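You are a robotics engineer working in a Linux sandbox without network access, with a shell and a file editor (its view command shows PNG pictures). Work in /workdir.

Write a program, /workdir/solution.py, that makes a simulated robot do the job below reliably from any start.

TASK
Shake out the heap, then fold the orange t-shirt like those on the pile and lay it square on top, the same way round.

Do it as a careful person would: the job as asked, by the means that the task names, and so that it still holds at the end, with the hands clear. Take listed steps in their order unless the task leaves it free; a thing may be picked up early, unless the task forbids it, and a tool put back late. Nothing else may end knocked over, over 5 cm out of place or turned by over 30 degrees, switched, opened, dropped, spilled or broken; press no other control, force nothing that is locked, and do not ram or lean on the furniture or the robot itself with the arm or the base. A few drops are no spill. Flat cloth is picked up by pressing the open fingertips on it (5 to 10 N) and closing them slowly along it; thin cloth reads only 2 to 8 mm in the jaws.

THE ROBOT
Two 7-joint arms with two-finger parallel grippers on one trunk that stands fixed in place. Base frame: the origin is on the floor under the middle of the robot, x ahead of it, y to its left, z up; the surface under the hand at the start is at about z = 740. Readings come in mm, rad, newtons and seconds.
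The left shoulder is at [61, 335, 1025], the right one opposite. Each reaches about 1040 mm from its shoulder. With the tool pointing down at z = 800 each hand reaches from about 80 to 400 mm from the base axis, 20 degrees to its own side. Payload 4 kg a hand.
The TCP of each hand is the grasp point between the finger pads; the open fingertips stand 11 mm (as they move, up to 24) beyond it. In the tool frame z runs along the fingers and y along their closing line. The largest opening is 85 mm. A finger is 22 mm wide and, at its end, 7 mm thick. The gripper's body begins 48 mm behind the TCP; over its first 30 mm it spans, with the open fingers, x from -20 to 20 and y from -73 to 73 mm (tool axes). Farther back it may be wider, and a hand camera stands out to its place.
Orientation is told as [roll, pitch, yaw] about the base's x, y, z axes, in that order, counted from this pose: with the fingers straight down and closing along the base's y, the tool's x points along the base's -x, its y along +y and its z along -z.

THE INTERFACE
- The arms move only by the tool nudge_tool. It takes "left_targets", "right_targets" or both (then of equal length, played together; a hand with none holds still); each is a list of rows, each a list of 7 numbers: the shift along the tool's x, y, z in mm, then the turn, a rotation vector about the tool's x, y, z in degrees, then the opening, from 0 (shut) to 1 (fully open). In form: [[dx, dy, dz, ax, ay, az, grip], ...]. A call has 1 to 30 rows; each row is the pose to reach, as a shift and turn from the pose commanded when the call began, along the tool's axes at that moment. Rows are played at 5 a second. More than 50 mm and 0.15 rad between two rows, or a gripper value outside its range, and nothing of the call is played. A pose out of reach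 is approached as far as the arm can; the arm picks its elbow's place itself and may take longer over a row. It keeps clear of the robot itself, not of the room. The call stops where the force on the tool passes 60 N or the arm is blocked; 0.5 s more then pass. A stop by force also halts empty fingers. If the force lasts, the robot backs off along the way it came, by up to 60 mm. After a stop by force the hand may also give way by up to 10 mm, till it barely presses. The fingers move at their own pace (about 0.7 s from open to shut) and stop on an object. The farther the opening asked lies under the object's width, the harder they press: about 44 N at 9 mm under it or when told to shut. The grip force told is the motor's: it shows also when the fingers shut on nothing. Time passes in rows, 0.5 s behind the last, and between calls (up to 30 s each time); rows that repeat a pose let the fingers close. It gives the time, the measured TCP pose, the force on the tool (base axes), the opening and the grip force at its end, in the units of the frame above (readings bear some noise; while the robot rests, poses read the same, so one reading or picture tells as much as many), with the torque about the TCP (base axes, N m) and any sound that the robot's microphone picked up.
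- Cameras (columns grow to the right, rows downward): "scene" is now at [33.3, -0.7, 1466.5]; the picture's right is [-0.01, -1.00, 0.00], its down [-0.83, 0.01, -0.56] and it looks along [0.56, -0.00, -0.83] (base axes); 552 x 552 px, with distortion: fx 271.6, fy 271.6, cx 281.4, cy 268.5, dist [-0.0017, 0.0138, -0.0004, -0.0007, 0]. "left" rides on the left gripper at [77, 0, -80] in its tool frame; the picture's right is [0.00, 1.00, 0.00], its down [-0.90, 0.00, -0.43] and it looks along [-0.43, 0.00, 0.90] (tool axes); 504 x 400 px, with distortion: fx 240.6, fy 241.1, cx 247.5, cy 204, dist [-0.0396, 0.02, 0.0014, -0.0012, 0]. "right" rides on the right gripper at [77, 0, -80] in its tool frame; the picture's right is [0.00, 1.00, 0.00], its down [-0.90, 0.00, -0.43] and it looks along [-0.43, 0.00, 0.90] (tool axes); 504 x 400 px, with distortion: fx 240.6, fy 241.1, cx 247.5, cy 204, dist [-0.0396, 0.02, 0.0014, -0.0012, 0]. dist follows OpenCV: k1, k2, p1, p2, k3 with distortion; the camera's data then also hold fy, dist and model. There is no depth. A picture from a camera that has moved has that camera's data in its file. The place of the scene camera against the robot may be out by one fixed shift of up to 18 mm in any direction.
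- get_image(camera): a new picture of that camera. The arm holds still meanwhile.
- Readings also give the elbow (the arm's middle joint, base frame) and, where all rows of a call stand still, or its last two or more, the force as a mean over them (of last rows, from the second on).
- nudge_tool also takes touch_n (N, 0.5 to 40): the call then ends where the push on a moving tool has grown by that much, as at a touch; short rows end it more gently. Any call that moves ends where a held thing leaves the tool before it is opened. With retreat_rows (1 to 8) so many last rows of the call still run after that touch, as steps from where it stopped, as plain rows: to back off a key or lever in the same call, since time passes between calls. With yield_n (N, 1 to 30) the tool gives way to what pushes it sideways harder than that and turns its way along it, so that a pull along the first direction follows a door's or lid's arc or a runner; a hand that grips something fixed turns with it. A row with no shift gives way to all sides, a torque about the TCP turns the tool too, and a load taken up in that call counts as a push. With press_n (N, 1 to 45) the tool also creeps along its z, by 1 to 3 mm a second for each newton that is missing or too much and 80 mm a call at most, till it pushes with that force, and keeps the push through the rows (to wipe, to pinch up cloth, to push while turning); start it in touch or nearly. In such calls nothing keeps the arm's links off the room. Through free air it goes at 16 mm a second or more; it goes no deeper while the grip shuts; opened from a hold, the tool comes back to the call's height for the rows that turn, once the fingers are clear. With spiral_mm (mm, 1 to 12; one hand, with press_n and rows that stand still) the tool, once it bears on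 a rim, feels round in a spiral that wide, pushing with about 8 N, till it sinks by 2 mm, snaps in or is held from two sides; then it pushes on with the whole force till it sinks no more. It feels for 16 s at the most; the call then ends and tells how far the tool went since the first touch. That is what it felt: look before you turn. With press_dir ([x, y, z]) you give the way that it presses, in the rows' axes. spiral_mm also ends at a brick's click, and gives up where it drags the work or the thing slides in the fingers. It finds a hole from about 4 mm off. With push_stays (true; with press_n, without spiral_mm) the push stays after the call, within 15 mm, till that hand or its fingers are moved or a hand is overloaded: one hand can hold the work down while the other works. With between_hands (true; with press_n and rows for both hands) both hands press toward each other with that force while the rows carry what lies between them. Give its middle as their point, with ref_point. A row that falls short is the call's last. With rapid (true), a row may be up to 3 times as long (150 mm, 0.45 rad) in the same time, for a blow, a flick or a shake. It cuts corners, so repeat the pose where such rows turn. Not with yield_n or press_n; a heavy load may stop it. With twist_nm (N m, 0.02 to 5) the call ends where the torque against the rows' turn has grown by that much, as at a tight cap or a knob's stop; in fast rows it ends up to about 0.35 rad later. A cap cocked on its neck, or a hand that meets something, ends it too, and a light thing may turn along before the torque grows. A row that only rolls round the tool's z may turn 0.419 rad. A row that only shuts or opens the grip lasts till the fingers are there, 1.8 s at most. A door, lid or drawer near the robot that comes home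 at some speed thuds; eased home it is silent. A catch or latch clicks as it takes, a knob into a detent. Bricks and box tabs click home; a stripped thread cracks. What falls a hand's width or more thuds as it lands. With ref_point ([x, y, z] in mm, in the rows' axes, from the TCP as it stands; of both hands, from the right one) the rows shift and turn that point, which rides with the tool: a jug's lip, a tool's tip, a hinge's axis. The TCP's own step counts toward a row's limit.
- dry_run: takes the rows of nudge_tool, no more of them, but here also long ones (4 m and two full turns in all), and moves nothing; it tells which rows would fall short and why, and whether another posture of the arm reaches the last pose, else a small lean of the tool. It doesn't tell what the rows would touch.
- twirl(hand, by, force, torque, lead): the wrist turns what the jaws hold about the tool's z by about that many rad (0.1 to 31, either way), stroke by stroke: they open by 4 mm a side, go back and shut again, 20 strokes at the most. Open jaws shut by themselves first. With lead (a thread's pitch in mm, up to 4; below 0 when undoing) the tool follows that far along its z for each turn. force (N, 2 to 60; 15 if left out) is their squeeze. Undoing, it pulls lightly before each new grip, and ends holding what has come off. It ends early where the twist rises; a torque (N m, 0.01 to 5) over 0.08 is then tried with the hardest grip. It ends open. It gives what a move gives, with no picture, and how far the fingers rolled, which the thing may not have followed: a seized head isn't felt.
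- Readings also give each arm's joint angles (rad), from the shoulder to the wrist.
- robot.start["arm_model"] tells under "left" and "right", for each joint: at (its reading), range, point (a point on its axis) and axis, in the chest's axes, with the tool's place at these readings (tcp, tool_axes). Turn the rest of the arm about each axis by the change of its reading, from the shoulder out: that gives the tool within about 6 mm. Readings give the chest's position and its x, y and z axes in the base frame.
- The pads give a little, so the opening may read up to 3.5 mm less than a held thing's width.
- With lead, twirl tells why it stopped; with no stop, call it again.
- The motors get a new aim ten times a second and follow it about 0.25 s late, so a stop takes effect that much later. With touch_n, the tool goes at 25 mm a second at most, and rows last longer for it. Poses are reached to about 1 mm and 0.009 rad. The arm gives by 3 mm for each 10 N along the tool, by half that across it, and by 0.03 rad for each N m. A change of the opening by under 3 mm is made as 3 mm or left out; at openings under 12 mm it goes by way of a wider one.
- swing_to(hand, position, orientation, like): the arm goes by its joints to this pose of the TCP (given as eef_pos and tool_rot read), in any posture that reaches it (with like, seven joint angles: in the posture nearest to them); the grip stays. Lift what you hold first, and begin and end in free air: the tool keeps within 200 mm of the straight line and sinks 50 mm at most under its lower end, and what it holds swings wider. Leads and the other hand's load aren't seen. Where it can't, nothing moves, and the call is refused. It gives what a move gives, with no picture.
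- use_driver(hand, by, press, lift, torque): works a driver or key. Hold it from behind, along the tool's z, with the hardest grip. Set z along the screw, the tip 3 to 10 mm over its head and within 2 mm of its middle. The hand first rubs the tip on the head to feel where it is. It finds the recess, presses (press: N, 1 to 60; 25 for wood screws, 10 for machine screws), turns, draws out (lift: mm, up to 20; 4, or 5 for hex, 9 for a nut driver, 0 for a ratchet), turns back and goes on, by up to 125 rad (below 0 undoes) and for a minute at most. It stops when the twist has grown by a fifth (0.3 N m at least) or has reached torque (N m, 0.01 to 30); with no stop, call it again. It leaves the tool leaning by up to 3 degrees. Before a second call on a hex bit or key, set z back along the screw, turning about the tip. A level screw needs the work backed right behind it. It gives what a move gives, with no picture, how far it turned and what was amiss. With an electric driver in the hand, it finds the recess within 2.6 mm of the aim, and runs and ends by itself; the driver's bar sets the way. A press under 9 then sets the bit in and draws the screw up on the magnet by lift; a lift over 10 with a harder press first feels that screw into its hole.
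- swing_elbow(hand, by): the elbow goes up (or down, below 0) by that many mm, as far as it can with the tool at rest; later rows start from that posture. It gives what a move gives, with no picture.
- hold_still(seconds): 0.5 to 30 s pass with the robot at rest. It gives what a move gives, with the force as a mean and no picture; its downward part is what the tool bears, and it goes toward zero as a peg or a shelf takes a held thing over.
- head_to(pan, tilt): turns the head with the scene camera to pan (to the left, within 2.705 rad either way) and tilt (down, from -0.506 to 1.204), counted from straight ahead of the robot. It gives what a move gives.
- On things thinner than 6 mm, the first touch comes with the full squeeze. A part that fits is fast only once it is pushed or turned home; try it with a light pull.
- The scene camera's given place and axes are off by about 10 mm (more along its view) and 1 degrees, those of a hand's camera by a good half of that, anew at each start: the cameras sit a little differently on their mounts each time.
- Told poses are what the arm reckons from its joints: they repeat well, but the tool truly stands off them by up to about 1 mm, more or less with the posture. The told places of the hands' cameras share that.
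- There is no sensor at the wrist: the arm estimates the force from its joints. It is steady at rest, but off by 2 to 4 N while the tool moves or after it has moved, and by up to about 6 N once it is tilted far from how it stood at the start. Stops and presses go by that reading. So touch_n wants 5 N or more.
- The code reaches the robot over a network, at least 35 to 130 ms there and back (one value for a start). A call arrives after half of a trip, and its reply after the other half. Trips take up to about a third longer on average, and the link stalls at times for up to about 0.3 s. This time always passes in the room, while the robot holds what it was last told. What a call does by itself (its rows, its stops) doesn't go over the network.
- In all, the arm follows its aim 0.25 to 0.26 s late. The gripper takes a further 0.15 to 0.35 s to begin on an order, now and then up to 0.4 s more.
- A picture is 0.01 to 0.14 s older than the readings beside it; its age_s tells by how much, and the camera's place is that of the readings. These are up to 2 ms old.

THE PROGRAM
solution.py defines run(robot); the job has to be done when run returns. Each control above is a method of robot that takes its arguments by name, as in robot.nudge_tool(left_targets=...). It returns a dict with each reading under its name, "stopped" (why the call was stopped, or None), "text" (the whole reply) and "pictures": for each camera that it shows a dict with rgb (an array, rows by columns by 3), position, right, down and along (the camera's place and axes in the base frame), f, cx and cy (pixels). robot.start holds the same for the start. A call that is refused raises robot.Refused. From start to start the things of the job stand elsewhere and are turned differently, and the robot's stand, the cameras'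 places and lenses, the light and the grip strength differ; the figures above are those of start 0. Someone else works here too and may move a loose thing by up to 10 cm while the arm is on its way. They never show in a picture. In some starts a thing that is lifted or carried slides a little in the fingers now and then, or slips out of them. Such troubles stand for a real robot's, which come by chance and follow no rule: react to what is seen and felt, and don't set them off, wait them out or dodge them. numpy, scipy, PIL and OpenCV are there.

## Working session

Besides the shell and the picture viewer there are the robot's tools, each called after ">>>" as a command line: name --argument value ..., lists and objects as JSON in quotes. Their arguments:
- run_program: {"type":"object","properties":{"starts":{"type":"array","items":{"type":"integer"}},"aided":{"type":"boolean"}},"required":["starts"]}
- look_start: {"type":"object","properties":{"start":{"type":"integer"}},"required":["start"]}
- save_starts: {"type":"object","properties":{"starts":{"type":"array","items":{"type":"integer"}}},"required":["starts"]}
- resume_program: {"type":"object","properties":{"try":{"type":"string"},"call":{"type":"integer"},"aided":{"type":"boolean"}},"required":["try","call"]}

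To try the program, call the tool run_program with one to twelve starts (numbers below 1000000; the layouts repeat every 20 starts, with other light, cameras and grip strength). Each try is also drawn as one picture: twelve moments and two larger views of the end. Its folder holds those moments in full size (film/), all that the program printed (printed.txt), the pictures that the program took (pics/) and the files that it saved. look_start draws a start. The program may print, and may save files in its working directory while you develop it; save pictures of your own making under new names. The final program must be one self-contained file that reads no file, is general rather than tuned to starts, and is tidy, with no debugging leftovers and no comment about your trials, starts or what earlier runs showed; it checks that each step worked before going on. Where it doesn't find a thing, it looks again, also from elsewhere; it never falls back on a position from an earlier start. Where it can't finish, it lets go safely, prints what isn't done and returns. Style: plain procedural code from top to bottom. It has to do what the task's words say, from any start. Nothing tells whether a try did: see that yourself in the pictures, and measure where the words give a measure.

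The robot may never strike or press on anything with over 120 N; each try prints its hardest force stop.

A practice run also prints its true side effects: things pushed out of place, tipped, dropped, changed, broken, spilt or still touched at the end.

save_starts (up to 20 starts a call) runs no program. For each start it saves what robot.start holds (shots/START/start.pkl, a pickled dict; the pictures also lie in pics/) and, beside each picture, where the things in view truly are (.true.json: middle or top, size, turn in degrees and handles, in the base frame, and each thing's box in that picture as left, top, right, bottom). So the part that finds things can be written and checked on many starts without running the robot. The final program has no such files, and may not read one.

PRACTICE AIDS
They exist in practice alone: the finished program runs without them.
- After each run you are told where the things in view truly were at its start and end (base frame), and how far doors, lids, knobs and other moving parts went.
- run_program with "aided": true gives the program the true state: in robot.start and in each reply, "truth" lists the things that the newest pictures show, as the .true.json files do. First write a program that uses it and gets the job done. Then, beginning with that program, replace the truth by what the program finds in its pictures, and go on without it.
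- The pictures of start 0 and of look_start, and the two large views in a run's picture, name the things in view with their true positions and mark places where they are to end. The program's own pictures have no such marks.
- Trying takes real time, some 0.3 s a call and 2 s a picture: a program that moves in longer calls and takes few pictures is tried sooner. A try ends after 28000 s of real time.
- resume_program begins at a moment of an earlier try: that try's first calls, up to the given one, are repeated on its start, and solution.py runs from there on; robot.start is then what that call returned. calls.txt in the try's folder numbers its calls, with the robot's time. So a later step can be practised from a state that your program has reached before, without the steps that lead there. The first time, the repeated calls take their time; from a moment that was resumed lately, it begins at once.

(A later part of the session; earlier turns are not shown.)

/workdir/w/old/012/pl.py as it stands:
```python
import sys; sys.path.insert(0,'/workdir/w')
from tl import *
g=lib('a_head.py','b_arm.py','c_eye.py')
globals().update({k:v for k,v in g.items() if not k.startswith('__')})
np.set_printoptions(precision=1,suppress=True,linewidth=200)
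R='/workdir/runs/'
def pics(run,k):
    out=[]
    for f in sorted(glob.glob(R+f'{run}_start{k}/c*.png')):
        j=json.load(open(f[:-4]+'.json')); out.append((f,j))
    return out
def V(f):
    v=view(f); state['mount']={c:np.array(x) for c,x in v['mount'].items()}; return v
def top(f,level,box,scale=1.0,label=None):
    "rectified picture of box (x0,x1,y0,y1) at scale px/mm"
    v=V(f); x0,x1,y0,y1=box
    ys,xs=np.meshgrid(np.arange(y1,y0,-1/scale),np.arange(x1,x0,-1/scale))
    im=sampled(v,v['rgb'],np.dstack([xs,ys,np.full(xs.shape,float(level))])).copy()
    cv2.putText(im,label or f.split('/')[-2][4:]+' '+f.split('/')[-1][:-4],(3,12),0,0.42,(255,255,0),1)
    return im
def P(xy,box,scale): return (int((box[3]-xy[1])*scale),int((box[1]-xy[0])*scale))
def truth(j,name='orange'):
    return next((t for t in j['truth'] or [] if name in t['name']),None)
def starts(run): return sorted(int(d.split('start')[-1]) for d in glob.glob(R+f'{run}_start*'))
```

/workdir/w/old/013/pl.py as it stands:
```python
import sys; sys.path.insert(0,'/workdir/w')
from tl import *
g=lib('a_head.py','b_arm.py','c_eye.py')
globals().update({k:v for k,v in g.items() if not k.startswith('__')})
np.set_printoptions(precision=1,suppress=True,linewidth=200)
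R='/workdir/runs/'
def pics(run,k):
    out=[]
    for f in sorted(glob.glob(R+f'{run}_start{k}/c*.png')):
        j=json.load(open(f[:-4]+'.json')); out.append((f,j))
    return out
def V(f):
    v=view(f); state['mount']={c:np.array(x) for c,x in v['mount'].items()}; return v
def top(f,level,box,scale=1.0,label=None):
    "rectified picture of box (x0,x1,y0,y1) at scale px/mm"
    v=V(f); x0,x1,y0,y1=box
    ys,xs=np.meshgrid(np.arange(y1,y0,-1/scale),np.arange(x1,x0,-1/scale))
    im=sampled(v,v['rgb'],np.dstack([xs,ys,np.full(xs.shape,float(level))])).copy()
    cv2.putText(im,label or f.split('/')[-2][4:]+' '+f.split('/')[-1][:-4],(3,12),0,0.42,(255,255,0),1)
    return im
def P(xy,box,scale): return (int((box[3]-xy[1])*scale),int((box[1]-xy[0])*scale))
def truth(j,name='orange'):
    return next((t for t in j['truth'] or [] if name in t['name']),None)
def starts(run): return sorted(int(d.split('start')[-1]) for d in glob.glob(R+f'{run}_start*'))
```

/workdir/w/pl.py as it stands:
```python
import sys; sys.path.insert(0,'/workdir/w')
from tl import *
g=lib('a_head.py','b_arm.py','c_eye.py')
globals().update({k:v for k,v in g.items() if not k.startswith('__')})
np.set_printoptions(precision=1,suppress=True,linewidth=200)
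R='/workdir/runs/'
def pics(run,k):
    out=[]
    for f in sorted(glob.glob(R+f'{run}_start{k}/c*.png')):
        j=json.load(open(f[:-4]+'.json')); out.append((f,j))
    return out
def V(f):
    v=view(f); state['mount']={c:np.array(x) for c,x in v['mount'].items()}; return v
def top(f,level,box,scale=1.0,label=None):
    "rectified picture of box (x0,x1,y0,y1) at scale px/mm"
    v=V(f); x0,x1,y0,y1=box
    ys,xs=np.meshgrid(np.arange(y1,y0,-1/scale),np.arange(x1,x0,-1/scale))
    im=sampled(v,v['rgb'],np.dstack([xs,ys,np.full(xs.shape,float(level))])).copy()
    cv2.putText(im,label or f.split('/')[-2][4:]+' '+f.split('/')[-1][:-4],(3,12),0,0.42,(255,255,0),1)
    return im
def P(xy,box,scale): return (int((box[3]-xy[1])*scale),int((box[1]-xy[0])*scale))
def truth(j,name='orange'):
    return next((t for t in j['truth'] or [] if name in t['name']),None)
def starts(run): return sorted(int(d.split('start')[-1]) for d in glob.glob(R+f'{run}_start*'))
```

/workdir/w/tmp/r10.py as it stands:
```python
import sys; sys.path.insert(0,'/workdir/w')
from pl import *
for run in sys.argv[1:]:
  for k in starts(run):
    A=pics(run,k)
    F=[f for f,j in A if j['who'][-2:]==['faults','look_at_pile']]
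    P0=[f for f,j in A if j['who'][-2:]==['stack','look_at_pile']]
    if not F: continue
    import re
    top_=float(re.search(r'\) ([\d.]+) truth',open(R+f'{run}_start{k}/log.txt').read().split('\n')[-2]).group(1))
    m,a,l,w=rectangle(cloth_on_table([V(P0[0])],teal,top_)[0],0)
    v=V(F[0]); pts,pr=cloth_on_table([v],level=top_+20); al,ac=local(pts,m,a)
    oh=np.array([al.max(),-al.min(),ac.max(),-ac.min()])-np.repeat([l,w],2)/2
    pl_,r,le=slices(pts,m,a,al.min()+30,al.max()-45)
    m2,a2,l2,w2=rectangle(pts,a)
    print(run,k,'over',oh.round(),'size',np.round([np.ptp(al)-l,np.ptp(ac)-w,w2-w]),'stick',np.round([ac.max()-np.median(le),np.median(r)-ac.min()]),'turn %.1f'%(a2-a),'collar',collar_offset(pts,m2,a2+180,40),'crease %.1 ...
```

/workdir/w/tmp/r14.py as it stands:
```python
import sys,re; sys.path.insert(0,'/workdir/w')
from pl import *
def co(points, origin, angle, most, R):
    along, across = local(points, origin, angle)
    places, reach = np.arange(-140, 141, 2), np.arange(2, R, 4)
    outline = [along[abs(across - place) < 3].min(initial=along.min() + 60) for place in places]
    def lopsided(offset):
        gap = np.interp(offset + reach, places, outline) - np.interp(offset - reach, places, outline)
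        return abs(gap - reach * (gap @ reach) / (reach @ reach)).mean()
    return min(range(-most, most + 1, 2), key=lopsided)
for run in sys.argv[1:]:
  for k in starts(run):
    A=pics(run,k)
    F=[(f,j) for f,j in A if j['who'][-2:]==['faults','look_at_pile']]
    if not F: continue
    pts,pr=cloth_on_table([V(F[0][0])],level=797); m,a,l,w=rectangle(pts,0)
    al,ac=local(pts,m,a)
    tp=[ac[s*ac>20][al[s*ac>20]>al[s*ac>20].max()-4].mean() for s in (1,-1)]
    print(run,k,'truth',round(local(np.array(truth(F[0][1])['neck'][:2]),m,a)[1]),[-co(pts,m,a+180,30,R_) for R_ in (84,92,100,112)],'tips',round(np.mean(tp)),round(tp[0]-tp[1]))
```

>>> run_program --starts '[41,42,44,45,47,51,52,55,40,49,57,59]' --aided true

```text
start 41: the program ran to its end; ended at 300 s after 162 calls; force stops 0; side effects: games tee is still touched; picture: runs/013_start41/film.png
truly, at the start (base frame, mm): orange t-shirt middle [454.0, -54.0, 784.0], its own corners (two of the hem, then the upper outer ends) [[547.0, -47.0, 743.0], [443.0, -73.0, 742.0], [534.0, 71.0, 752.0], [522.0, -114.0, 741.0]], the middle of its top edge [344.0, -23.0, 744.0], 12% lying open; folded teal t-shirt middle [409.0, -481.0, 769.0], turned -98.0 degrees; folded black t-shirt middle [425.0, -481.0, 749.0], turned -101.0 degrees; mailer leaflet middle [864.0, -462.0, 873.0], turned -90.0 degrees
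truly, at the end (base frame, mm): orange t-shirt middle [489.0, 159.0, 1319.0], its own corners (two of the hem, then the upper outer ends) [[535.0, 159.0, 1545.0], [592.0, 168.0, 1065.0], [589.0, 169.0, 1119.0], [519.0, 169.0, 1389.0]], the middle of its top edge [569.0, 156.0, 1489.0], 8% lying open; putty pot middle [375.0, 483.0, 769.0], turned -90.0 degrees; screen spray middle [290.0, 456.0, 795.0], turned -90.0 degrees; lens fluid bottle middle [380.0, 553.0, 774.0], turned -90.0 degrees; swab tube middle [370.0, 606.0, 785.0], turned -90.0 degrees; air blower middle [285.0, 523.0, 798.0], turned -90.0 degrees; cleaning caddy middle [383.0, 528.0, 752.0], turned -90.0 degrees; red lens brush middle [280.0, 588.0, 788.0], turned -90.0 degrees
variant 1 46 {'left': -48, 'right': -18} 1.5 12
faults ['it is not the size of the pile'] at 268.4
Starting over: forced
TIME CAP

start 42: the program ran to its end; ended at 270 s after 151 calls; force stops 0; side effects: none; picture: runs/013_start42/film.png
truly, at the start (base frame, mm): orange t-shirt middle [454.0, -54.0, 784.0], its own corners (two of the hem, then the upper outer ends) [[547.0, -47.0, 743.0], [443.0, -73.0, 742.0], [534.0, 71.0, 752.0], [522.0, -114.0, 741.0]], the middle of its top edge [344.0, -23.0, 744.0], 12% lying open; folded teal t-shirt middle [423.0, -502.0, 769.0], turned -99.0 degrees
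truly, at the end (base frame, mm): orange t-shirt middle [416.0, -506.0, 795.0], its own corners (two of the hem, then the upper outer ends) [[565.0, -467.0, 783.0], [535.0, -617.0, 789.0], [466.0, -629.0, 802.0], [495.0, -519.0, 807.0]], the middle of its top edge [582.0, -531.0, 788.0], 27% lying open; folded teal t-shirt middle [423.0, -502.0, 769.0], turned -99.0 degrees; folded black t-shirt middle [439.0, -501.0, 749.0], turned -101.0 degrees
variant 2 58 {'left': -48, 'right': -18} 1.5 12
faults [] at 266.1
TIME CAP

start 44: the program ran to its end; ended at 331 s after 179 calls; force stops 0; side effects: none; picture: runs/013_start44/film.png
truly, at the start (base frame, mm): orange t-shirt middle [437.0, -9.0, 784.0], its own corners (two of the hem, then the upper outer ends) [[343.0, -17.0, 743.0], [447.0, 9.0, 742.0], [356.0, -134.0, 752.0], [368.0, 50.0, 741.0]], the middle of its top edge [546.0, -41.0, 744.0], 12% lying open; putty pot middle [375.0, 483.0, 769.0], turned -90.0 degrees; screen spray middle [290.0, 456.0, 795.0], turned -90.0 degrees; folded teal t-shirt middle [485.0, -545.0, 769.0], turned -87.0 degrees; cleaning caddy middle [383.0, 528.0, 752.0], turned -90.0 degrees; green cloth middle [705.0, 453.0, 758.0], its own corners [[765.0, 550.0, 743.0], [683.0, 481.0, 741.0], [622.0, 349.0, 741.0], [777.0, 475.0, 741.0]], 22% lying open; folded black t-shirt middle [501.0, -538.0, 749.0], turned -90.0 degrees; lens fluid bottle middle [380.0, 553.0, 774.0], turned -90.0 degrees
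truly, at the end (base frame, mm): orange t-shirt middle [429.0, 86.0, 758.0], its own corners (two of the hem, then the upper outer ends) [[365.0, 146.0, 790.0], [318.0, 28.0, 785.0], [389.0, 71.0, 760.0], [393.0, 168.0, 755.0]], the middle of its top edge [256.0, 111.0, 742.0], 26% lying open
variant 4 46 {'left': -58, 'right': -18} 1.5 12
TIME CAP

start 45: the program ran to its end; ended at 302 s after 168 calls; force stops 0; side effects: games tee is still touched; picture: runs/013_start45/film.png
truly, at the start (base frame, mm): orange t-shirt middle [454.0, -54.0, 784.0], its own corners (two of the hem, then the upper outer ends) [[547.0, -47.0, 743.0], [443.0, -73.0, 742.0], [534.0, 71.0, 752.0], [522.0, -114.0, 741.0]], the middle of its top edge [344.0, -23.0, 744.0], 12% lying open; folded teal t-shirt middle [430.0, -512.0, 769.0], turned -89.0 degrees; folded black t-shirt middle [447.0, -507.0, 749.0], turned -92.0 degrees
truly, at the end (base frame, mm): orange t-shirt middle [446.0, -177.0, 979.0], its own corners (two of the hem, then the upper outer ends) [[418.0, -72.0, 750.0], [476.0, -59.0, 742.0], [505.0, -164.0, 834.0], [487.0, -119.0, 1125.0]], the middle of its top edge [535.0, -217.0, 1205.0], 10% lying open
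variant 5 58 {'left': -58, 'right': -18} 1.5 12
faults ['it is not the size of the pile', 'it does not lie square on the pile'] at 270.3
Starting over: forced
TIME CAP

start 47: the program ran to its end; ended at 331 s after 154 calls; force stops 0; side effects: games tee is still touched; picture: runs/013_start47/film.png
truly, at the start (base frame, mm): orange t-shirt middle [437.0, -9.0, 784.0], its own corners (two of the hem, then the upper outer ends) [[343.0, -17.0, 743.0], [447.0, 9.0, 742.0], [356.0, -134.0, 752.0], [368.0, 50.0, 741.0]], the middle of its top edge [546.0, -41.0, 744.0], 12% lying open; screen spray middle [290.0, 456.0, 795.0], turned -90.0 degrees; putty pot middle [375.0, 483.0, 769.0], turned -90.0 degrees
truly, at the end (base frame, mm): orange t-shirt middle [552.0, 32.0, 746.0], its own corners (two of the hem, then the upper outer ends) [[912.0, 135.0, 766.0], [897.0, -181.0, 742.0], [340.0, -203.0, 757.0], [357.0, 151.0, 756.0]], the middle of its top edge [253.0, 80.0, 743.0], 71% lying open; green cloth middle [708.0, 454.0, 756.0], its own corners [[765.0, 550.0, 742.0], [683.0, 482.0, 741.0], [620.0, 358.0, 741.0], [787.0, 486.0, 742.0]], 23% lying open; screen spray middle [290.0, 456.0, 795.0], turned -90.0 degrees; putty pot middle [375.0, 483.0, 769.0], turned -90.0 degrees; cleaning caddy middle [383.0, 528.0, 752.0], turned -90.0 degrees; air blower middle [285.0, 523.0, 798.0], turned -90.0 degrees
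variant 7 46 {'left': -48, 'right': -18} 2.2 16
TIME CAP

start 51: the program ran to its end; ended at 287 s after 152 calls; force stops 0; side effects: none; picture: runs/013_start51/film.png
truly, at the start (base frame, mm): orange t-shirt middle [454.0, -54.0, 784.0], its own corners (two of the hem, then the upper outer ends) [[547.0, -47.0, 743.0], [443.0, -73.0, 742.0], [534.0, 71.0, 752.0], [522.0, -114.0, 741.0]], the middle of its top edge [344.0, -23.0, 744.0], 12% lying open
truly, at the end (base frame, mm): orange t-shirt middle [433.0, -530.0, 794.0], its own corners (two of the hem, then the upper outer ends) [[547.0, -483.0, 789.0], [561.0, -586.0, 797.0], [508.0, -623.0, 801.0], [507.0, -442.0, 797.0]], the middle of its top edge [615.0, -527.0, 781.0], 27% lying open; folded teal t-shirt middle [450.0, -528.0, 769.0], turned -84.0 degrees; folded black t-shirt middle [465.0, -517.0, 749.0], turned -87.0 degrees
variant 11 58 {'left': -48, 'right': -18} 2.2 16
faults [] at 282.1
TIME CAP

start 52: the program ran to its end; ended at 332 s after 160 calls; force stops 0; side effects: games tee is still touched; picture: runs/013_start52/film.png
truly, at the start (base frame, mm): orange t-shirt middle [454.0, -54.0, 784.0], its own corners (two of the hem, then the upper outer ends) [[547.0, -47.0, 743.0], [443.0, -73.0, 742.0], [534.0, 71.0, 752.0], [522.0, -114.0, 741.0]], the middle of its top edge [344.0, -23.0, 744.0], 12% lying open; folded teal t-shirt middle [394.0, -401.0, 769.0], turned -86.0 degrees; folded black t-shirt middle [409.0, -393.0, 749.0], turned -89.0 degrees
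truly, at the end (base frame, mm): orange t-shirt middle [508.0, -18.0, 1220.0], its own corners (two of the hem, then the upper outer ends) [[560.0, -28.0, 958.0], [575.0, -105.0, 850.0], [498.0, -5.0, 1084.0], [430.0, -26.0, 1421.0]], the middle of its top edge [431.0, -28.0, 1453.0], 7% lying open; folded teal t-shirt middle [394.0, -401.0, 769.0], turned -86.0 degrees; folded black t-shirt middle [409.0, -393.0, 749.0], turned -89.0 degrees
variant 12 46 {'left': -58, 'right': -18} 2.2 16
Starting over: the shirt slipped out of the fingers
TIME CAP

start 55: the program ran to its end; ended at 282 s after 152 calls; force stops 0; side effects: none; picture: runs/013_start55/film.png
truly, at the start (base frame, mm): orange t-shirt middle [454.0, -54.0, 784.0], its own corners (two of the hem, then the upper outer ends) [[547.0, -47.0, 743.0], [443.0, -73.0, 742.0], [534.0, 71.0, 752.0], [522.0, -114.0, 741.0]], the middle of its top edge [344.0, -23.0, 744.0], 12% lying open; folded teal t-shirt middle [476.0, -522.0, 769.0], turned -92.0 degrees; folded black t-shirt middle [493.0, -522.0, 749.0], turned -95.0 degrees
truly, at the end (base frame, mm): orange t-shirt middle [466.0, -522.0, 795.0], its own corners (two of the hem, then the upper outer ends) [[607.0, -485.0, 792.0], [584.0, -654.0, 789.0], [513.0, -577.0, 794.0], [559.0, -452.0, 792.0]], the middle of its top edge [641.0, -542.0, 781.0], 27% lying open; folded teal t-shirt middle [476.0, -522.0, 769.0], turned -92.0 degrees; folded black t-shirt middle [493.0, -522.0, 749.0], turned -95.0 degrees
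variant 15 58 {'left': -58, 'right': -18} 2.2 16
faults [] at 277.4
TIME CAP

start 40: the program ran to its end; ended at 282 s after 154 calls; force stops 0; side effects: none; picture: runs/013_start40/film.png
truly, at the start (base frame, mm): orange t-shirt middle [454.0, -54.0, 784.0], its own corners (two of the hem, then the upper outer ends) [[547.0, -47.0, 743.0], [443.0, -73.0, 742.0], [534.0, 71.0, 752.0], [522.0, -114.0, 741.0]], the middle of its top edge [344.0, -23.0, 744.0], 12% lying open; folded teal t-shirt middle [468.0, -407.0, 769.0], turned -81.0 degrees; folded black t-shirt middle [482.0, -391.0, 749.0], turned -84.0 degrees
truly, at the end (base frame, mm): orange t-shirt middle [454.0, -407.0, 794.0], its own corners (two of the hem, then the upper outer ends) [[567.0, -305.0, 793.0], [583.0, -465.0, 798.0], [509.0, -424.0, 792.0], [517.0, -363.0, 790.0]], the middle of its top edge [634.0, -392.0, 781.0], 28% lying open; folded teal t-shirt middle [468.0, -407.0, 769.0], turned -81.0 degrees; folded black t-shirt middle [482.0, -391.0, 749.0], turned -84.0 degrees
variant 0 46 {'left': -48, 'right': -18} 1.5 12
faults ['its collar is not in the middle', 'it is not the size of the pile'] at 277.4
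TIME CAP

start 49: the program ran to its end; ended at 305 s after 167 calls; force stops 0; side effects: games tee is still touched; picture: runs/013_start49/film.png
truly, at the start (base frame, mm): orange t-shirt middle [454.0, -54.0, 784.0], its own corners (two of the hem, then the upper outer ends) [[547.0, -47.0, 743.0], [443.0, -73.0, 742.0], [534.0, 71.0, 752.0], [522.0, -114.0, 741.0]], the middle of its top edge [344.0, -23.0, 744.0], 12% lying open; folded teal t-shirt middle [496.0, -541.0, 769.0], turned -89.0 degrees; folded black t-shirt middle [513.0, -536.0, 749.0], turned -92.0 degrees
truly, at the end (base frame, mm): orange t-shirt middle [441.0, -162.0, 939.0], its own corners (two of the hem, then the upper outer ends) [[444.0, -20.0, 760.0], [488.0, -1.0, 742.0], [472.0, -157.0, 791.0], [475.0, -138.0, 1076.0]], the middle of its top edge [510.0, -236.0, 1123.0], 13% lying open
variant 9 58 {'left': -48, 'right': -18} 1.5 12
faults [] at 273.2
Starting over: forced
TIME CAP

start 57: the program ran to its end; ended at 292 s after 154 calls; force stops 0; side effects: none; picture: runs/013_start57/film.png
truly, at the start (base frame, mm): orange t-shirt middle [454.0, -54.0, 784.0], its own corners (two of the hem, then the upper outer ends) [[547.0, -47.0, 743.0], [443.0, -73.0, 742.0], [534.0, 71.0, 752.0], [522.0, -114.0, 741.0]], the middle of its top edge [344.0, -23.0, 744.0], 12% lying open; folded teal t-shirt middle [415.0, -542.0, 769.0], turned -86.0 degrees; folded black t-shirt middle [430.0, -533.0, 749.0], turned -89.0 degrees; mailer leaflet middle [864.0, -462.0, 873.0], turned -90.0 degrees
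truly, at the end (base frame, mm): orange t-shirt middle [405.0, -550.0, 794.0], its own corners (two of the hem, then the upper outer ends) [[539.0, -479.0, 783.0], [536.0, -623.0, 792.0], [487.0, -664.0, 800.0], [489.0, -484.0, 800.0]], the middle of its top edge [584.0, -554.0, 781.0], 28% lying open; folded teal t-shirt middle [415.0, -542.0, 769.0], turned -86.0 degrees; folded black t-shirt middle [430.0, -533.0, 749.0], turned -89.0 degrees
variant 17 46 {'left': -58, 'right': -18} 1.5 12
faults [] at 288.1
TIME CAP

start 59: the program ran to its end; ended at 274 s after 151 calls; force stops 0; side effects: none; picture: runs/013_start59/film.png
truly, at the start (base frame, mm): orange t-shirt middle [454.0, -54.0, 784.0], its own corners (two of the hem, then the upper outer ends) [[547.0, -47.0, 743.0], [443.0, -73.0, 742.0], [534.0, 71.0, 752.0], [522.0, -114.0, 741.0]], the middle of its top edge [344.0, -23.0, 744.0], 12% lying open; folded teal t-shirt middle [484.0, -431.0, 769.0], turned -71.0 degrees; folded black t-shirt middle [495.0, -424.0, 749.0], turned -74.0 degrees
truly, at the end (base frame, mm): orange t-shirt middle [467.0, -434.0, 793.0], its own corners (two of the hem, then the upper outer ends) [[551.0, -319.0, 790.0], [599.0, -480.0, 807.0], [558.0, -511.0, 808.0], [525.0, -331.0, 803.0]], the middle of its top edge [646.0, -382.0, 781.0], 28% lying open; folded teal t-shirt middle [484.0, -431.0, 769.0], turned -71.0 degrees; folded black t-shirt middle [495.0, -424.0, 749.0], turned -74.0 degrees
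variant 19 58 {'left': -58, 'right': -18} 1.5 12
faults [] at 270.3
TIME CAP
```

```bash
cd /workdir/w; sed -i "s/'look_at_pile'/'look_down'/g" tmp/r1.py tmp/r10.py tmp/r14.py; python3 tmp/r1.py 013
```

```text
40 corners [[-164, 127], [-164, -130], [155, -122], [166, 123]] neck [166.3 -11.2] top 827.0
41 corners [[-100, 618], [63, 591], [116, 684], [-57, 740]] neck [ 69.8 653.1] top 1580.0
42 corners [[-165, -125], [152, -131], [156, 112], [-147, 129]] neck [161.6  -3.8] top 826.0
45 corners [[-85, 411], [-30, 285], [147, 278], [64, 457]] neck [110.1 290.1] top 1312.0
49 corners [[-146, 525], [-77, 324], [54, 301], [9, 549]] neck [ 17.3 302.7] top 1219.0
51 corners [[-168, 119], [-171, -126], [159, -124], [151, 117]] neck [164.2 -16.3] top 824.0
55 corners [[-167, -121], [141, -143], [166, 118], [-158, 135]] neck [165.6 -14.2] top 824.0
57 corners [[-159, 129], [-173, -131], [143, -152], [167, 112]] neck [167.8 -23.8] top 820.0
59 corners [[-166, 130], [-168, -121], [159, -125], [151, 131]] neck [169.1  -6.4] top 823.0
```

View /workdir/w/tmp/o.png

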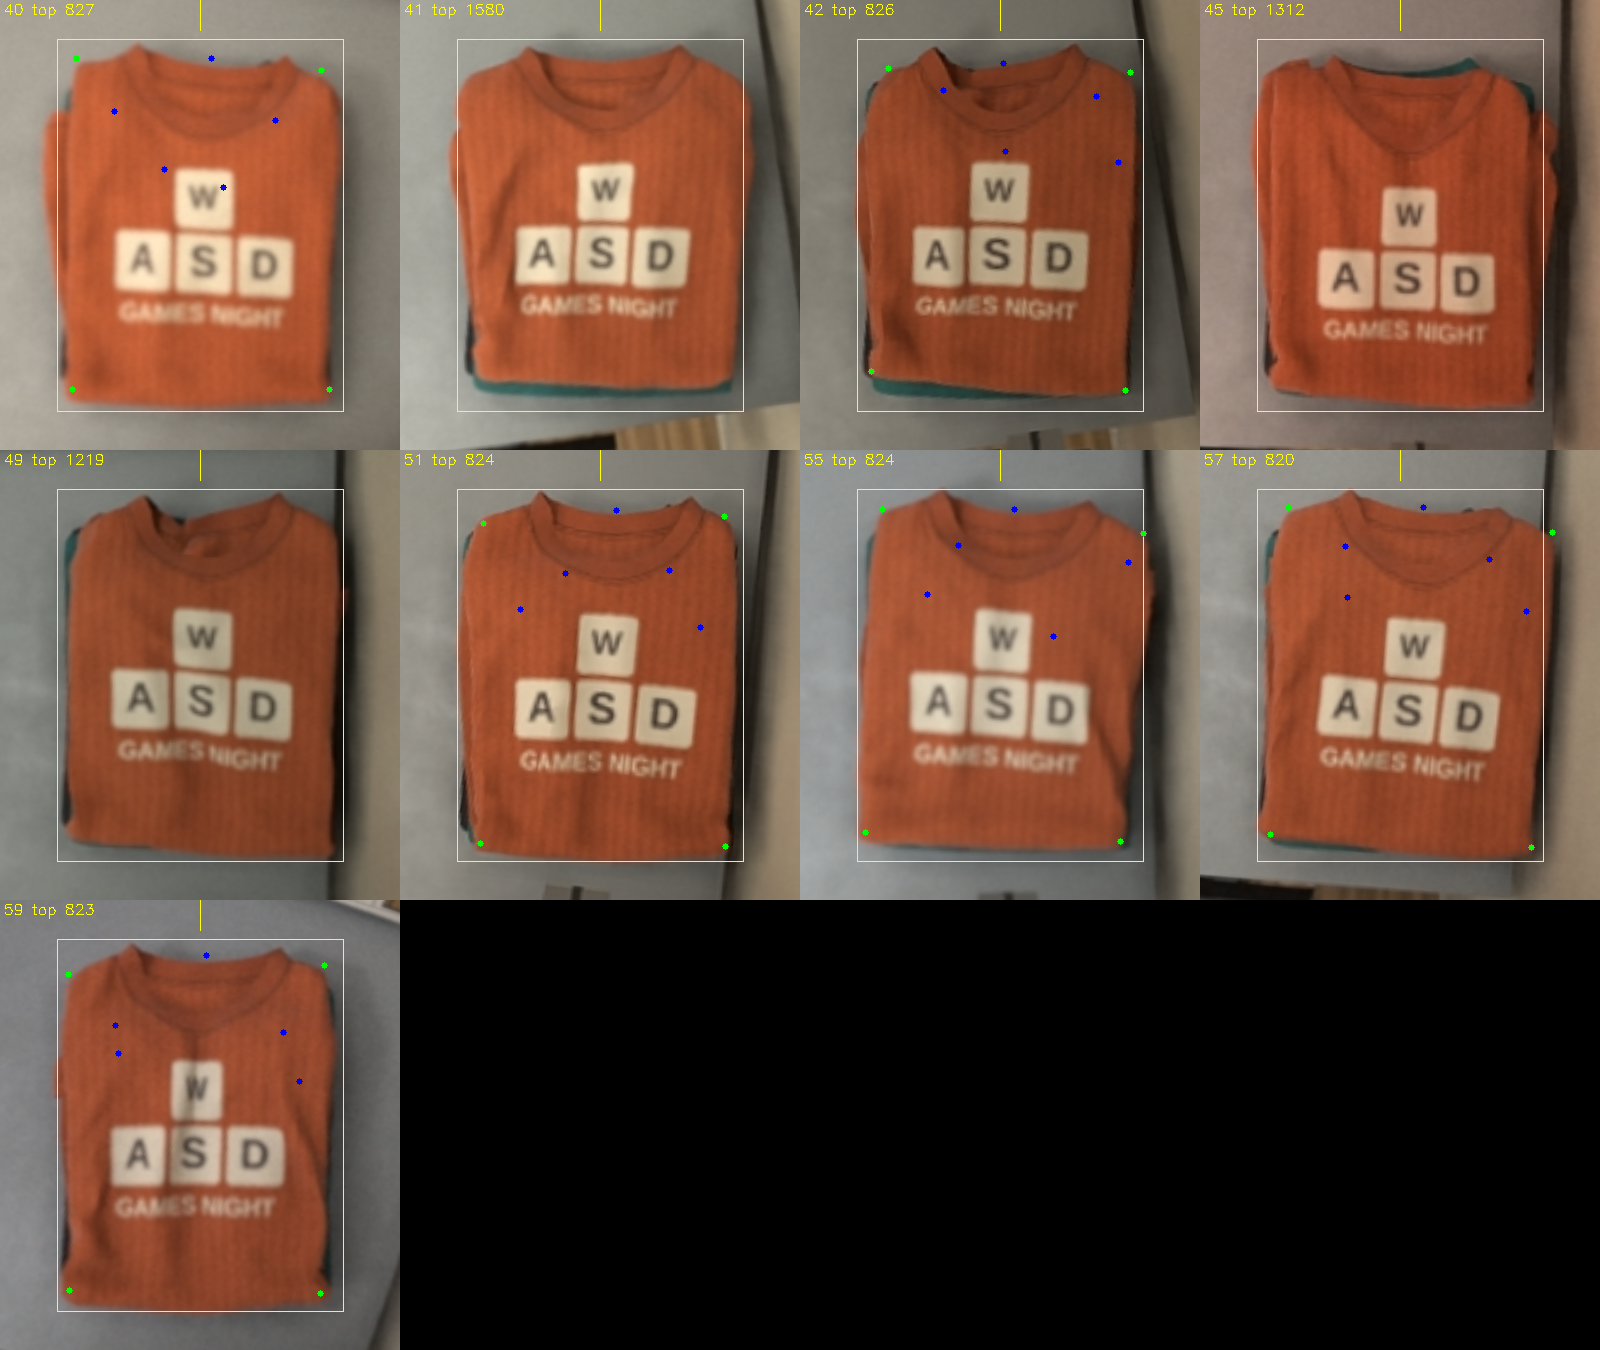

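```bash
cd /workdir/runs; for k in 44 47 52; do echo "=== $k"; grep -E "^  (>|<|TROUBLE|spare)|!!" 013_start$k/log.txt | grep -vE "pinch\(|cloth_on_table|rectangle|find_pile" | cut -c1-170 ; done
```

```text
=== 44
  < calibrate = <114 pts [ 218.4 -687.5  729.5]..[727.1 660.3 791.2]>
  > take_lowest(right)
      !! ["stopped in row 7 (right hand): the force on the tool changed by as much as was asked; the commanded pose now lies on the row's line, as far along as the tool g
  < hold_up = (<49508 pts [-360.  -32.]..[394. 430.]>, False) span 754
  > take_apex(left, 430.0, 136.0)
      !! ["stopped in row 5 (right hand): the force on the tool changed by as much as was asked; the commanded pose now lies on the row's line, as far along as the tool g
  < hold_up = (<56799 pts [-350.  -34.]..[336. 510.]>, True) span 664
  > lay_towards(510.0, -34.0)
  < find_hem = (-2, ([700. 248.], [ 692. -192.]))
  < lies_flat = False
  > take_hem((-2, ([700. 248.], [ 692. -192.])))
      !! ["stopped in row 4 (left hand): the force on the tool changed by as much as was asked; the commanded pose now lies on the row's line, as far along as the tool go
  < hold_up = (<73207 pts [-264.  -26.]..[278. 618.]>, False) span 443
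  < find_hem = (2, ([906. 330.], [930. -92.]))
  < lies_flat = False
  > take_hem((2, ([906. 330.], [930. -92.])))
      !! ["stopped in row 5 (right hand): the force on the tool changed by as much as was asked; the commanded pose now lies on the row's line, as far along as the tool g
  < hold_up = (<72887 pts [-244.  -10.]..[284. 646.]>, False) span 470
  < find_hem = (2, ([900. 342.], [912. -78.]))
  < lies_flat = False
  > take_hem((2, ([900. 342.], [912. -78.])))
      !! ["stopped in row 5 (left hand): the force on the tool changed by as much as was asked; the commanded pose now lies on the row's line, as far along as the tool go
  < hold_up = (<73387 pts [-258.  -14.]..[266. 660.]>, False) span 473
  < find_hem = (4, ([868. 334.], [906. -90.]))
  < lies_flat = False
  > take_hem((4, ([868. 334.], [906. -90.])))
      !! ["stopped in row 5 (right hand): the force on the tool changed by as much as was asked; the commanded pose now lies on the row's line, as far along as the tool g
  < hold_up = (<65662 pts [-244.  -20.]..[246. 644.]>, False) span 469
  < find_hem = (0, ([908. 300.], [ 888. -170.]))
  < lies_flat = True
  > fold_side(<71498 pts [ 246. -172.]..[902. 340.]>, 0, left)
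  < collar_offset = -14
  < fold_line = ([244.9 224.5], -2.7)
  < beyond = [15.8 12.  10.1]
  spare {right: 14.6, left: 9.0}
  < beyond = [ 9.8  2.  -3.3]
  spare {right: 7.4, left: -5.5}
  < beyond = [ 7.8  1.4 -3.3]
  spare {right: 5.8, left: -5.1}
  < fold_side = ([244.9 224.5], -2.7)
  < beyond = [ 4.6  2.  -5.2]
  < tuck_sleeve = False
  < beyond = [ 4.6  2.  -5.2]
  > fold_side(<56334 pts [ 246. -172.]..[908. 228.]>, 0, right)
  < beyond = [-64. -78. -94.]
  < fold_line = ([227.7 -47.1], -0.8)
  < beyond = [39.8 30.3 -4.3]
  spare {left: 36.7, right: -7.0}
  < beyond = [23.7 26.3 -4.3]
  spare {left: 24.3, right: -2.5}
  < beyond = [-0.  12.3 -4.3]
  spare {left: 3.6, right: 0.8}
  < fold_side = ([227.7 -47.1], -0.8)
  < beyond = [-0.2 10.3 13.7]
  < tuck_sleeve = False
  < beyond = [-0.2 10.3 13.7]
  spare {left: 27.5, right: 24.4}
  spare {left: 6.5, right: 5.0}
  spare {left: 3.9, right: 1.8}
=== 47
  < calibrate = <127 pts [ 231.8 -623.5  742.2]..[665.1 618.  804.1]>
  > take_lowest(right)
  < hold_up = (<49932 pts [-364.  -36.]..[376. 442.]>, False) span 778
  > take_apex(left, 442.0, 116.0)
      !! ["stopped in row 5 (right hand): the force on the tool changed by as much as was asked; the commanded pose now lies on the row's line, as far along as the tool g
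  < hold_up = (<58260 pts [-340.  -42.]..[338. 508.]>, False) span 667
  < find_hem = (-84, ([792. -78.], [ 334. -144.]))
  < lies_flat = False
  > take_hem((-84, ([792. -78.], [ 334. -144.])))
      !! ["stopped in row 3 (right hand): the force on the tool changed by as much as was asked; the commanded pose now lies on the row's line, as far along as the tool g
  < hold_up = (<74701 pts [-278.  -32.]..[270. 606.]>, True) span 449
  > take_lowest(right)
      !! ["stopped in row 5 (right hand): the force on the tool changed by as much as was asked; the commanded pose now lies on the row's line, as far along as the tool g
  < hold_up = (<43663 pts [-388.  -24.]..[398. 394.]>, True) span 766
  > take_lowest(left)
  < hold_up = (<46043 pts [-370.  -40.]..[404. 394.]>, True) span 777
  > take_lowest(right)
  < hold_up = (<56734 pts [-370.  -40.]..[406. 482.]>, True) span 779
  > take_apex(right, 482.0, -148.0)
      !! ["stopped in row 5 (left hand): the force on the tool changed by as much as was asked; the commanded pose now lies on the row's line, as far along as the tool go
  < hold_up = (<62032 pts [-342.  -44.]..[350. 502.]>, False) span 685
  < find_hem = (-88, ([ 796. -138.], [ 334. -164.]))
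  < lies_flat = False
  > take_hem((-88, ([ 796. -138.], [ 334. -164.])))
      !! ["stopped in row 3 (left hand): the force on the tool changed by as much as was asked; the commanded pose now lies on the row's line, as far along as the tool go
  < hold_up = (<72790 pts [-258.  -28.]..[290. 612.]>, False) span 465
  < find_hem = (-4, ([932. 284.], [ 902. -186.]))
  < lies_flat = True
  > fold_side(<79649 pts [ 232. -230.]..[928. 356.]>, 0, left)
  < collar_offset = -10
  < fold_line = ([240.1 225.2], -3.9)
  < beyond = [12.1  0.8  1.9]
  spare {right: 8.7, left: -2.7}
  < beyond = [12.1  0.8  2.7]
  spare {right: 8.7, left: -1.8}
  < beyond = [ 7.2 -0.1  2.7]
  spare {right: 5.0, left: -0.2}
=== 52
  < calibrate = <124 pts [ 192.2 -483.2  735.9]..[688.8 631.5 796.9]>
  > take_lowest(left)
      !! ["stopped in row 6 (left hand): the force on the tool changed by as much as was asked; the commanded pose now lies on the row's line, as far along as the tool go
  < hold_up = (<55708 pts [-376.  -26.]..[386. 472.]>, True) span 751
  > take_apex(right, 472.0, -148.0)
      !! ["stopped in row 6 (left hand): the force on the tool changed by as much as was asked; the commanded pose now lies on the row's line, as far along as the tool go
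  < hold_up = (<59301 pts [-340.  -20.]..[344. 478.]>, False) span 676
  < find_hem = (-88, ([ 774. -144.], [ 320. -146.]))
  < lies_flat = False
  > take_hem((-88, ([ 774. -144.], [ 320. -146.])))
      !! ["stopped in row 4 (right hand): the force on the tool changed by as much as was asked; the commanded pose now lies on the row's line, as far along as the tool g
  < hold_up = (<69080 pts [-236.  -20.]..[272. 616.]>, False) span 436
  < find_hem = (0, ([906. 308.], [ 910. -160.]))
  < lies_flat = True
  > fold_side(<76074 pts [ 232. -198.]..[904. 348.]>, 0, left)
  < collar_offset = 8
  < fold_line = ([241.3 242.5], -5.0)
  < beyond = [17.8  9.7 10.2]
  spare {right: 15.4, left: 7.4}
  < beyond = [9.6 3.7 2.3]
  spare {right: 7.8, left: 0.4}
  < beyond = [2.4 1.2 0.2]
  spare {right: 2.0, left: -0.1}
  < fold_side = ([241.3 242.5], -5.0)
  < beyond = [ 3.   0.2 -1.3]
  < tuck_sleeve = False
  < beyond = [ 3.   0.2 -1.3]
  > fold_side(<59946 pts [ 232. -200.]..[906. 240.]>, 0, right)
  < beyond = [76. 50. 32.]
  < fold_line = ([203.9 -40.6], -1.2)
  TROUBLE in fold_side: the shirt slipped out of the fingers
  > take_lowest(left)
      !! ["stopped in row 7 (left hand): the force on the tool changed by as much as was asked; the commanded pose now lies on the row's line, as far along as the tool go
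  < hold_up = (<45020 pts [-386.  -26.]..[362. 406.]>, True) span 727
  > take_lowest(right)
      !! ["stopped in row 6 (left hand): the force on the tool changed by as much as was asked; the commanded pose now lies on the row's line, as far along as the tool go
  < hold_up = (<51624 pts [-390.  -26.]..[378. 400.]>, True) span 745
  > take_lowest(left)
      !! ["stopped in row 6 (right hand): the force on the tool changed by as much as was asked; the commanded pose now lies on the row's line, as far along as the tool g
  < hold_up = (<46915 pts [-384.  -18.]..[386. 376.]>, True) span 763
  > take_lowest(right)
      !! ["stopped in row 5 (left hand): the force on the tool changed by as much as was asked; the commanded pose now lies on the row's line, as far along as the tool go
  < hold_up = (<41786 pts [-378.  -18.]..[392. 356.]>, False) span 750
  > take_lowest(left)
```

```bash
cd /workdir/runs; for k in 40 41 42 45 49 51 55 57 59; do echo "=== $k $(grep variant 013_start$k/log.txt)"; awk '/lies_flat = True/{f=1} f' 013_start$k/log.txt | grep -E "^  (TROUBLE|spare|< beyond|< rectangle|< collar|< take_crease|< tuck)|!!" | cut -c1-120 | sed 's/  < //' | tr '\n' ';' ; echo; tail -2 013_start$k/log.txt | head -1 | cut -c1-30; done
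```

```text
=== 40 variant 0 46 {'left': -48, 'right': -18} 1.5 12
collar_offset = 12;beyond = [ 9.8 -1.  -1.6];  spare {right: 6.5, left: -5.6};beyond = [ 9.8 -1.  -1.6];  spare {right: 6.5, left: -5.6};beyond = [ 9.8 -1.1 -1.6];  spare {right: 6.5, left: -5.7};beyond = [-0.3 -7.  -1.5];tuck_sleeve = False;beyond = [-0.3 -7.  -1.5];beyond = [-74. -78. -72.];beyond = [31.1 24.8 10.9];  spare {left: 29.1, right: 8.5};beyond = [22.6 13.5  0.6];  spare {left: 19.8, right: -2.8};beyond = [-0.9  0.3 -6.3];  spare {left: -0.6, right: -5.7};beyond = [-0.5  2.9 -3.1];tuck_sleeve = False;beyond = [-0.5  2.9 -3.1];rectangle = ([570.9  61.5], 1.9, 682.9, 258.3);  spare {left: 19.5, right: 18.2};  spare {left: 8.5, right: 9.2};  spare {left: 2.5, right: 2.2};rectangle = ([397.7  55. ], 1.2, 336.3, 272.1);rectangle = ([ 461.1 -407.3], 8.5, 349.8, 269.6);rectangle = ([397.7  55. ], 1.2, 336.3, 272.1);take_crease = ({left: [127.9  82.8], right: [129.1 -97.2]}, 1.2, 336.3);rectangle = ([ 464.7 -401. ], 10.2, 360.1, 284.8);collar_offset = 22;
#154 [281.1|3744] faults shot 
=== 41 variant 1 46 {'left': -48, 'right': -18} 1.5 12
collar_offset = -14;beyond = [3.7 1.1 3.7];  spare {right: 2.9, left: 2.7};beyond = [4.1 1.6 3.2];tuck_sleeve = False;beyond = [4.1 1.6 3.2];beyond = [78. 70. 66.];beyond = [18.2 10.4  1.7];  spare {left: 15.8, right: -1.1};beyond = [12.2 10.4  1.7];  spare {left: 11.6, right: 1.2};beyond = [ 2.2  6.4 -0.1];  spare {left: 3.5, right: 1.7};beyond = [1.5 7.5 4. ];tuck_sleeve = False;beyond = [1.5 7.5 4. ];rectangle = ([572.1  56.3], 0.3, 692.9, 270.0);  spare {left: 23.1, right: 25.9};  spare {left: 4.6, right: 9.9};  spare {left: 0.0, right: 5.3};rectangle = ([396.9  55.5], -1.3, 338.4, 276.2);rectangle = ([ 407.3 -481.3], -8.0, 352.6, 272.1);rectangle = ([396.9  55.5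], -1.3, 338.4, 276.2);take_crease = ({left: [123.2  78.6], right: [ 131.6 -100.7]}, -1.3, 338.4);rectangle = ([ 416.  -485.2], -7.5, 343.1, 285.3);collar_offset = 2;
#162 [299.6|4221] take_lowest 
=== 42 variant 2 58 {'left': -48, 'right': -18} 1.5 12
collar_offset = 14;beyond = [32.7 19.5  1.1];  spare {right: 28.6, left: -3.3};beyond = [19.2 11.4  0.6];  spare {right: 16.8, left: -2.0};beyond = [10.7  5.7 -4. ];  spare {right: 9.1, left: -5.6};beyond = [ 0.7 -2.3 -2.9];tuck_sleeve = False;beyond = [ 0.7 -2.3 -2.9];beyond = [-68. -60. -54.];beyond = [11.1 18.2  9.1];  spare {left: 13.2, right: 12.0};beyond = [ 6.8  9.7 -5. ];  spare {left: 7.6, right: -3.7};beyond = [-1.7  4.9 -7.3];  spare {left: 0.2, right: -4.6};beyond = [-4.   5.2  1. ];tuck_sleeve = False;beyond = [-4.   5.2  1. ];rectangle = ([573.   62.4], 3.5, 684.7, 266.8);  spare {left: 19.4, right: 15.3};  spare {left: 6.4, right: 4.8};  spare {left: 2.9, right: 0.3};rectangle = ([405.4  53.7], 1.3, 343.9, 278.2);rectangle = ([ 420.2 -501.7], -8.9, 354.1, 272.7);rectangle = ([405.4  53.7], 1.3, 343.9, 278.2);take_crease = ({left: [120.9  69.2], right: [135.9 -89.4]}, 1.3, 343.9);rectangle = ([ 427.8 -502.6], -9.3, 352.8, 277.5);collar_offset = -2;
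#151 [269.5|4036] faults shot 
=== 45 variant 5 58 {'left': -58, 'right': -18} 1.5 12
collar_offset = 0;beyond = [6.1 2.3 3.3];  spare {right: 5.0, left: 1.8};beyond = [6.6 1.7 2.7];  spare {right: 5.1, left: 0.8};beyond = [ 6.1 -0.2  0.5];  spare {right: 4.2, left: -1.9};beyond = [-1.2  0.6  0.7];tuck_sleeve = False;beyond = [-1.2  0.6  0.7];beyond = [-72. -56. -46.];beyond = [ 4.5 16.3  7.2];  spare {left: 8.0, right: 11.9};beyond = [ 4.5  9.9 -3.4];  spare {left: 6.0, right: -1.1};beyond = [ 3.6  7.9 -4.8];  spare {left: 4.8, right: -2.9};beyond = [-0.4  7.4 -0.8];tuck_sleeve = False;beyond = [-0.4  7.4 -0.8];rectangle = ([570.5  59.8], 5.0, 690.3, 265.4);  spare {left: 23.6, right: 18.7};  spare {left: 9.3, right: 3.0};  spare {left: 6.7, right: 0.0};rectangle = ([382.6  43.5], 4.4, 358.2, 271.0);rectangle = ([ 427.9 -513.5], 1.2, 349.3, 266.2);rectangle = ([382.6  43.5], 4.4, 358.2, 271.0);take_crease = ({left: [134.3  69. ], right: [141.5 -86.3]}, 4.4, 358.2);rectangle = ([ 423.  -517.7], 0.7, 352.0, 295.1);collar_offset = 2;
  > pinch({left: [447.1 -66.5 
=== 49 variant 9 58 {'left': -48, 'right': -18} 1.5 12
collar_offset = 14;beyond = [16.1  6.7  9. ];  spare {right: 13.2, left: 5.5};beyond = [8.1 4.6 2.9];  spare {right: 7.0, left: 1.8};beyond = [ 2.2 -1.4  2.9];  spare {right: 1.1, left: 1.5};beyond = [ 2.1 -5.4 -1.1];tuck_sleeve = False;beyond = [ 2.1 -5.4 -1.1];beyond = [84. 76. 80.];beyond = [14.6 13.2  7.3];  spare {left: 14.1, right: 6.8};beyond = [7.2 8.2 1.5];  spare {left: 7.4, right: 1.9};beyond = [-0.2  1.4 -3.8];  spare {left: 0.3, right: -3.1};beyond = [-1.5  0.2  2.5];tuck_sleeve = False;beyond = [-1.5  0.2  2.5];rectangle = ([571.5  72.6], 1.0, 689.7, 264.1);  spare {left: 16.1, right: 17.1};  spare {left: 4.5, right: 5.6};  spare {left: 3.0, right: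 3.1};rectangle = ([399.9  69.9], -0.5, 345.3, 276.1);rectangle = ([ 494.5 -541.1], 0.9, 353.0, 273.0);rectangle = ([399.9  69.9], -0.5, 345.3, 276.1);take_crease = ({left: [126.1  66.5], right: [133.2 -85.9]}, -0.5, 345.3);rectangle = ([ 497.1 -545. ], -1.5, 357.4, 264.2);collar_offset = -8;
  > pinch({left: [486.2 -15.2 
=== 51 variant 11 58 {'left': -48, 'right': -18} 2.2 16
collar_offset = 4;beyond = [21.2  9.6  8.1];  spare {right: 17.6, left: 4.0};beyond = [8.3 2.5 4.9];  spare {right: 6.5, left: 2.8};beyond = [ 2.3 -0.8  1. ];  spare {right: 1.4, left: -0.2};beyond = [ 4.3 -6.4 -5.8];tuck_sleeve = False;beyond = [ 4.3 -6.4 -5.8];beyond = [84. 56. 46.];beyond = [19.2 12.9  9.5];  spare {left: 17.3, right: 6.4};beyond = [5.7 5.2 1.6];  spare {left: 5.5, right: 1.2};beyond = [-2.4  1.5  1.6];  spare {left: -1.2, right: 3.4};beyond = [-2.4  1.3  1.8];tuck_sleeve = False;beyond = [-2.4  1.3  1.8];rectangle = ([570.7  68.1], -2.4, 692.5, 260.4);  spare {left: 23.6, right: 25.5};  spare {left: 9.1, right: 11.0};  spare {left: 0.0, right: 5.4};rectangle = ([394.4  77.4], -3.6, 342.5, 282.7);rectangle = ([ 446.1 -528.7], 6.1, 353.1, 274.0);rectangle = ([394.4  77.4], -3.6, 342.5, 282.7);take_crease = ({left: [134.5  75.8], right: [133.5 -89. ]}, -3.6, 342.5);rectangle = ([ 445.9 -527.4], 5.6, 362.1, 271.8);collar_offset = 16;
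#152 [286.6|4416] faults shot 
=== 55 variant 15 58 {'left': -58, 'right': -18} 2.2 16
collar_offset = 6;beyond = [5.6 6.2 7.1];  spare {right: 5.8, left: 7.2};beyond = [4.9 4.6 4.3];  spare {right: 4.8, left: 4.2};beyond = [4.4 2.2 0.3];  spare {right: 3.7, left: -0.3};beyond = [ 4.9  1.4 -1.4];tuck_sleeve = False;beyond = [ 4.9  1.4 -1.4];beyond = [80. 56. 38.];beyond = [16.4 18.4  9.3];  spare {left: 17.0, right: 10.0};beyond = [10.6 14.9 -0.7];  spare {left: 11.8, right: 0.7};beyond = [ 0.6  4.4 -8.7];  spare {left: 1.7, right: -7.4};beyond = [ -1.4   0.4 -12.7];tuck_sleeve = False;beyond = [ -1.4   0.4 -12.7];rectangle = ([581.5  85. ], -1.7, 690.9, 264.3);  spare {left: 28.8, right: 25.3};  spare {left: 9.8, right: 10.2};  spare {left: 2.3, right: 0.3};rectangle = ([407.8  89.2], -4.8, 344.7, 279.4);rectangle = ([ 471.9 -522.7], -3.0, 351.9, 271.6);rectangle = ([407.8  89.2], -4.8, 344.7, 279.4);take_crease = ({left: [125.8  72.5], right: [130.3 -89.1]}, -4.8, 344.7);rectangle = ([ 476.1 -525.2], -7.8, 354.0, 276.8);collar_offset = -6;
#152 [281.1|4201] faults shot 
=== 57 variant 17 46 {'left': -58, 'right': -18} 1.5 12
collar_offset = 2;beyond = [14.9  6.4  2.1];  spare {right: 12.3, left: -0.9};beyond = [10.8  4.4  2.1];  spare {right: 8.9, left: -0.2};beyond = [ 4.8 -1.6  2.1];  spare {right: 2.9, left: -0.4};beyond = [ 4.8 -1.6  4. ];tuck_sleeve = False;beyond = [ 4.8 -1.6  4. ];beyond = [-66. -72. -66.];beyond = [18.2 19.2 16.4];  spare {left: 18.4, right: 16.8};beyond = [ 2.6  7.5 -6. ];  spare {left: 4.0, right: -4.1};beyond = [-1.4  3.1 -6.8];  spare {left: -0.1, right: -5.0};beyond = [-2.2  2.4 -5.2];tuck_sleeve = False;beyond = [-2.2  2.4 -5.2];rectangle = ([569.4  68.2], 1.8, 688.1, 264.3);  spare {left: 29.9, right: 21.7};  spare {left: 8.4, right: 4.7};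  spare {left: 5.2, right: 0.0};rectangle = ([396.2  64.5], 0.6, 343.1, 276.1);rectangle = ([ 410.9 -541.9], 2.9, 352.1, 272.6);rectangle = ([396.2  64.5], 0.6, 343.1, 276.1);take_crease = ({left: [123.6  80.2], right: [ 135.5 -100. ]}, 0.6, 343.1);rectangle = ([ 415.  -549.1], 0.5, 355.3, 281.0);collar_offset = 6;
#154 [291.9|4255] faults shot 
=== 59 variant 19 58 {'left': -58, 'right': -18} 1.5 12
collar_offset = 14;beyond = [6.5 1.7 0.6];  spare {right: 5.1, left: -0.9};beyond = [6.7 1.7 0.6];  spare {right: 5.2, left: -1.0};beyond = [6.5 1.7 0.6];  spare {right: 5.1, left: -0.9};beyond = [2.2 1.7 1.6];tuck_sleeve = False;beyond = [2.2 1.7 1.6];beyond = [78. 70. 62.];beyond = [20.7 15.6  6.4];  spare {left: 19.1, right: 4.4};beyond = [ 8.7 12.6  6.1];  spare {left: 9.9, right: 7.8};beyond = [ 0.7  3.4 -5.9];  spare {left: 1.5, right: -4.7};beyond = [ 0.7  1.1 -3.6];tuck_sleeve = False;beyond = [ 0.7  1.1 -3.6];rectangle = ([571.8  83.8], 0.2, 684.1, 266.0);  spare {left: 11.9, right: 7.3};  spare {left: 4.9, right: 2.3};  spare {left: 3.9, right: 0.8};rectangle = ([405.9  82.4], -1.7, 347.6, 276.3);rectangle = ([ 478.3 -432.9], 18.4, 351.6, 272.3);rectangle = ([405.9  82.4], -1.7, 347.6, 276.3);take_crease = ({left: [132.8  69. ], right: [129.4 -85.7]}, -1.7, 347.6);rectangle = ([ 478.1 -429.3], 19.0, 362.6, 264.4);collar_offset = 6;
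#151 [273.8|4133] faults shot 
```

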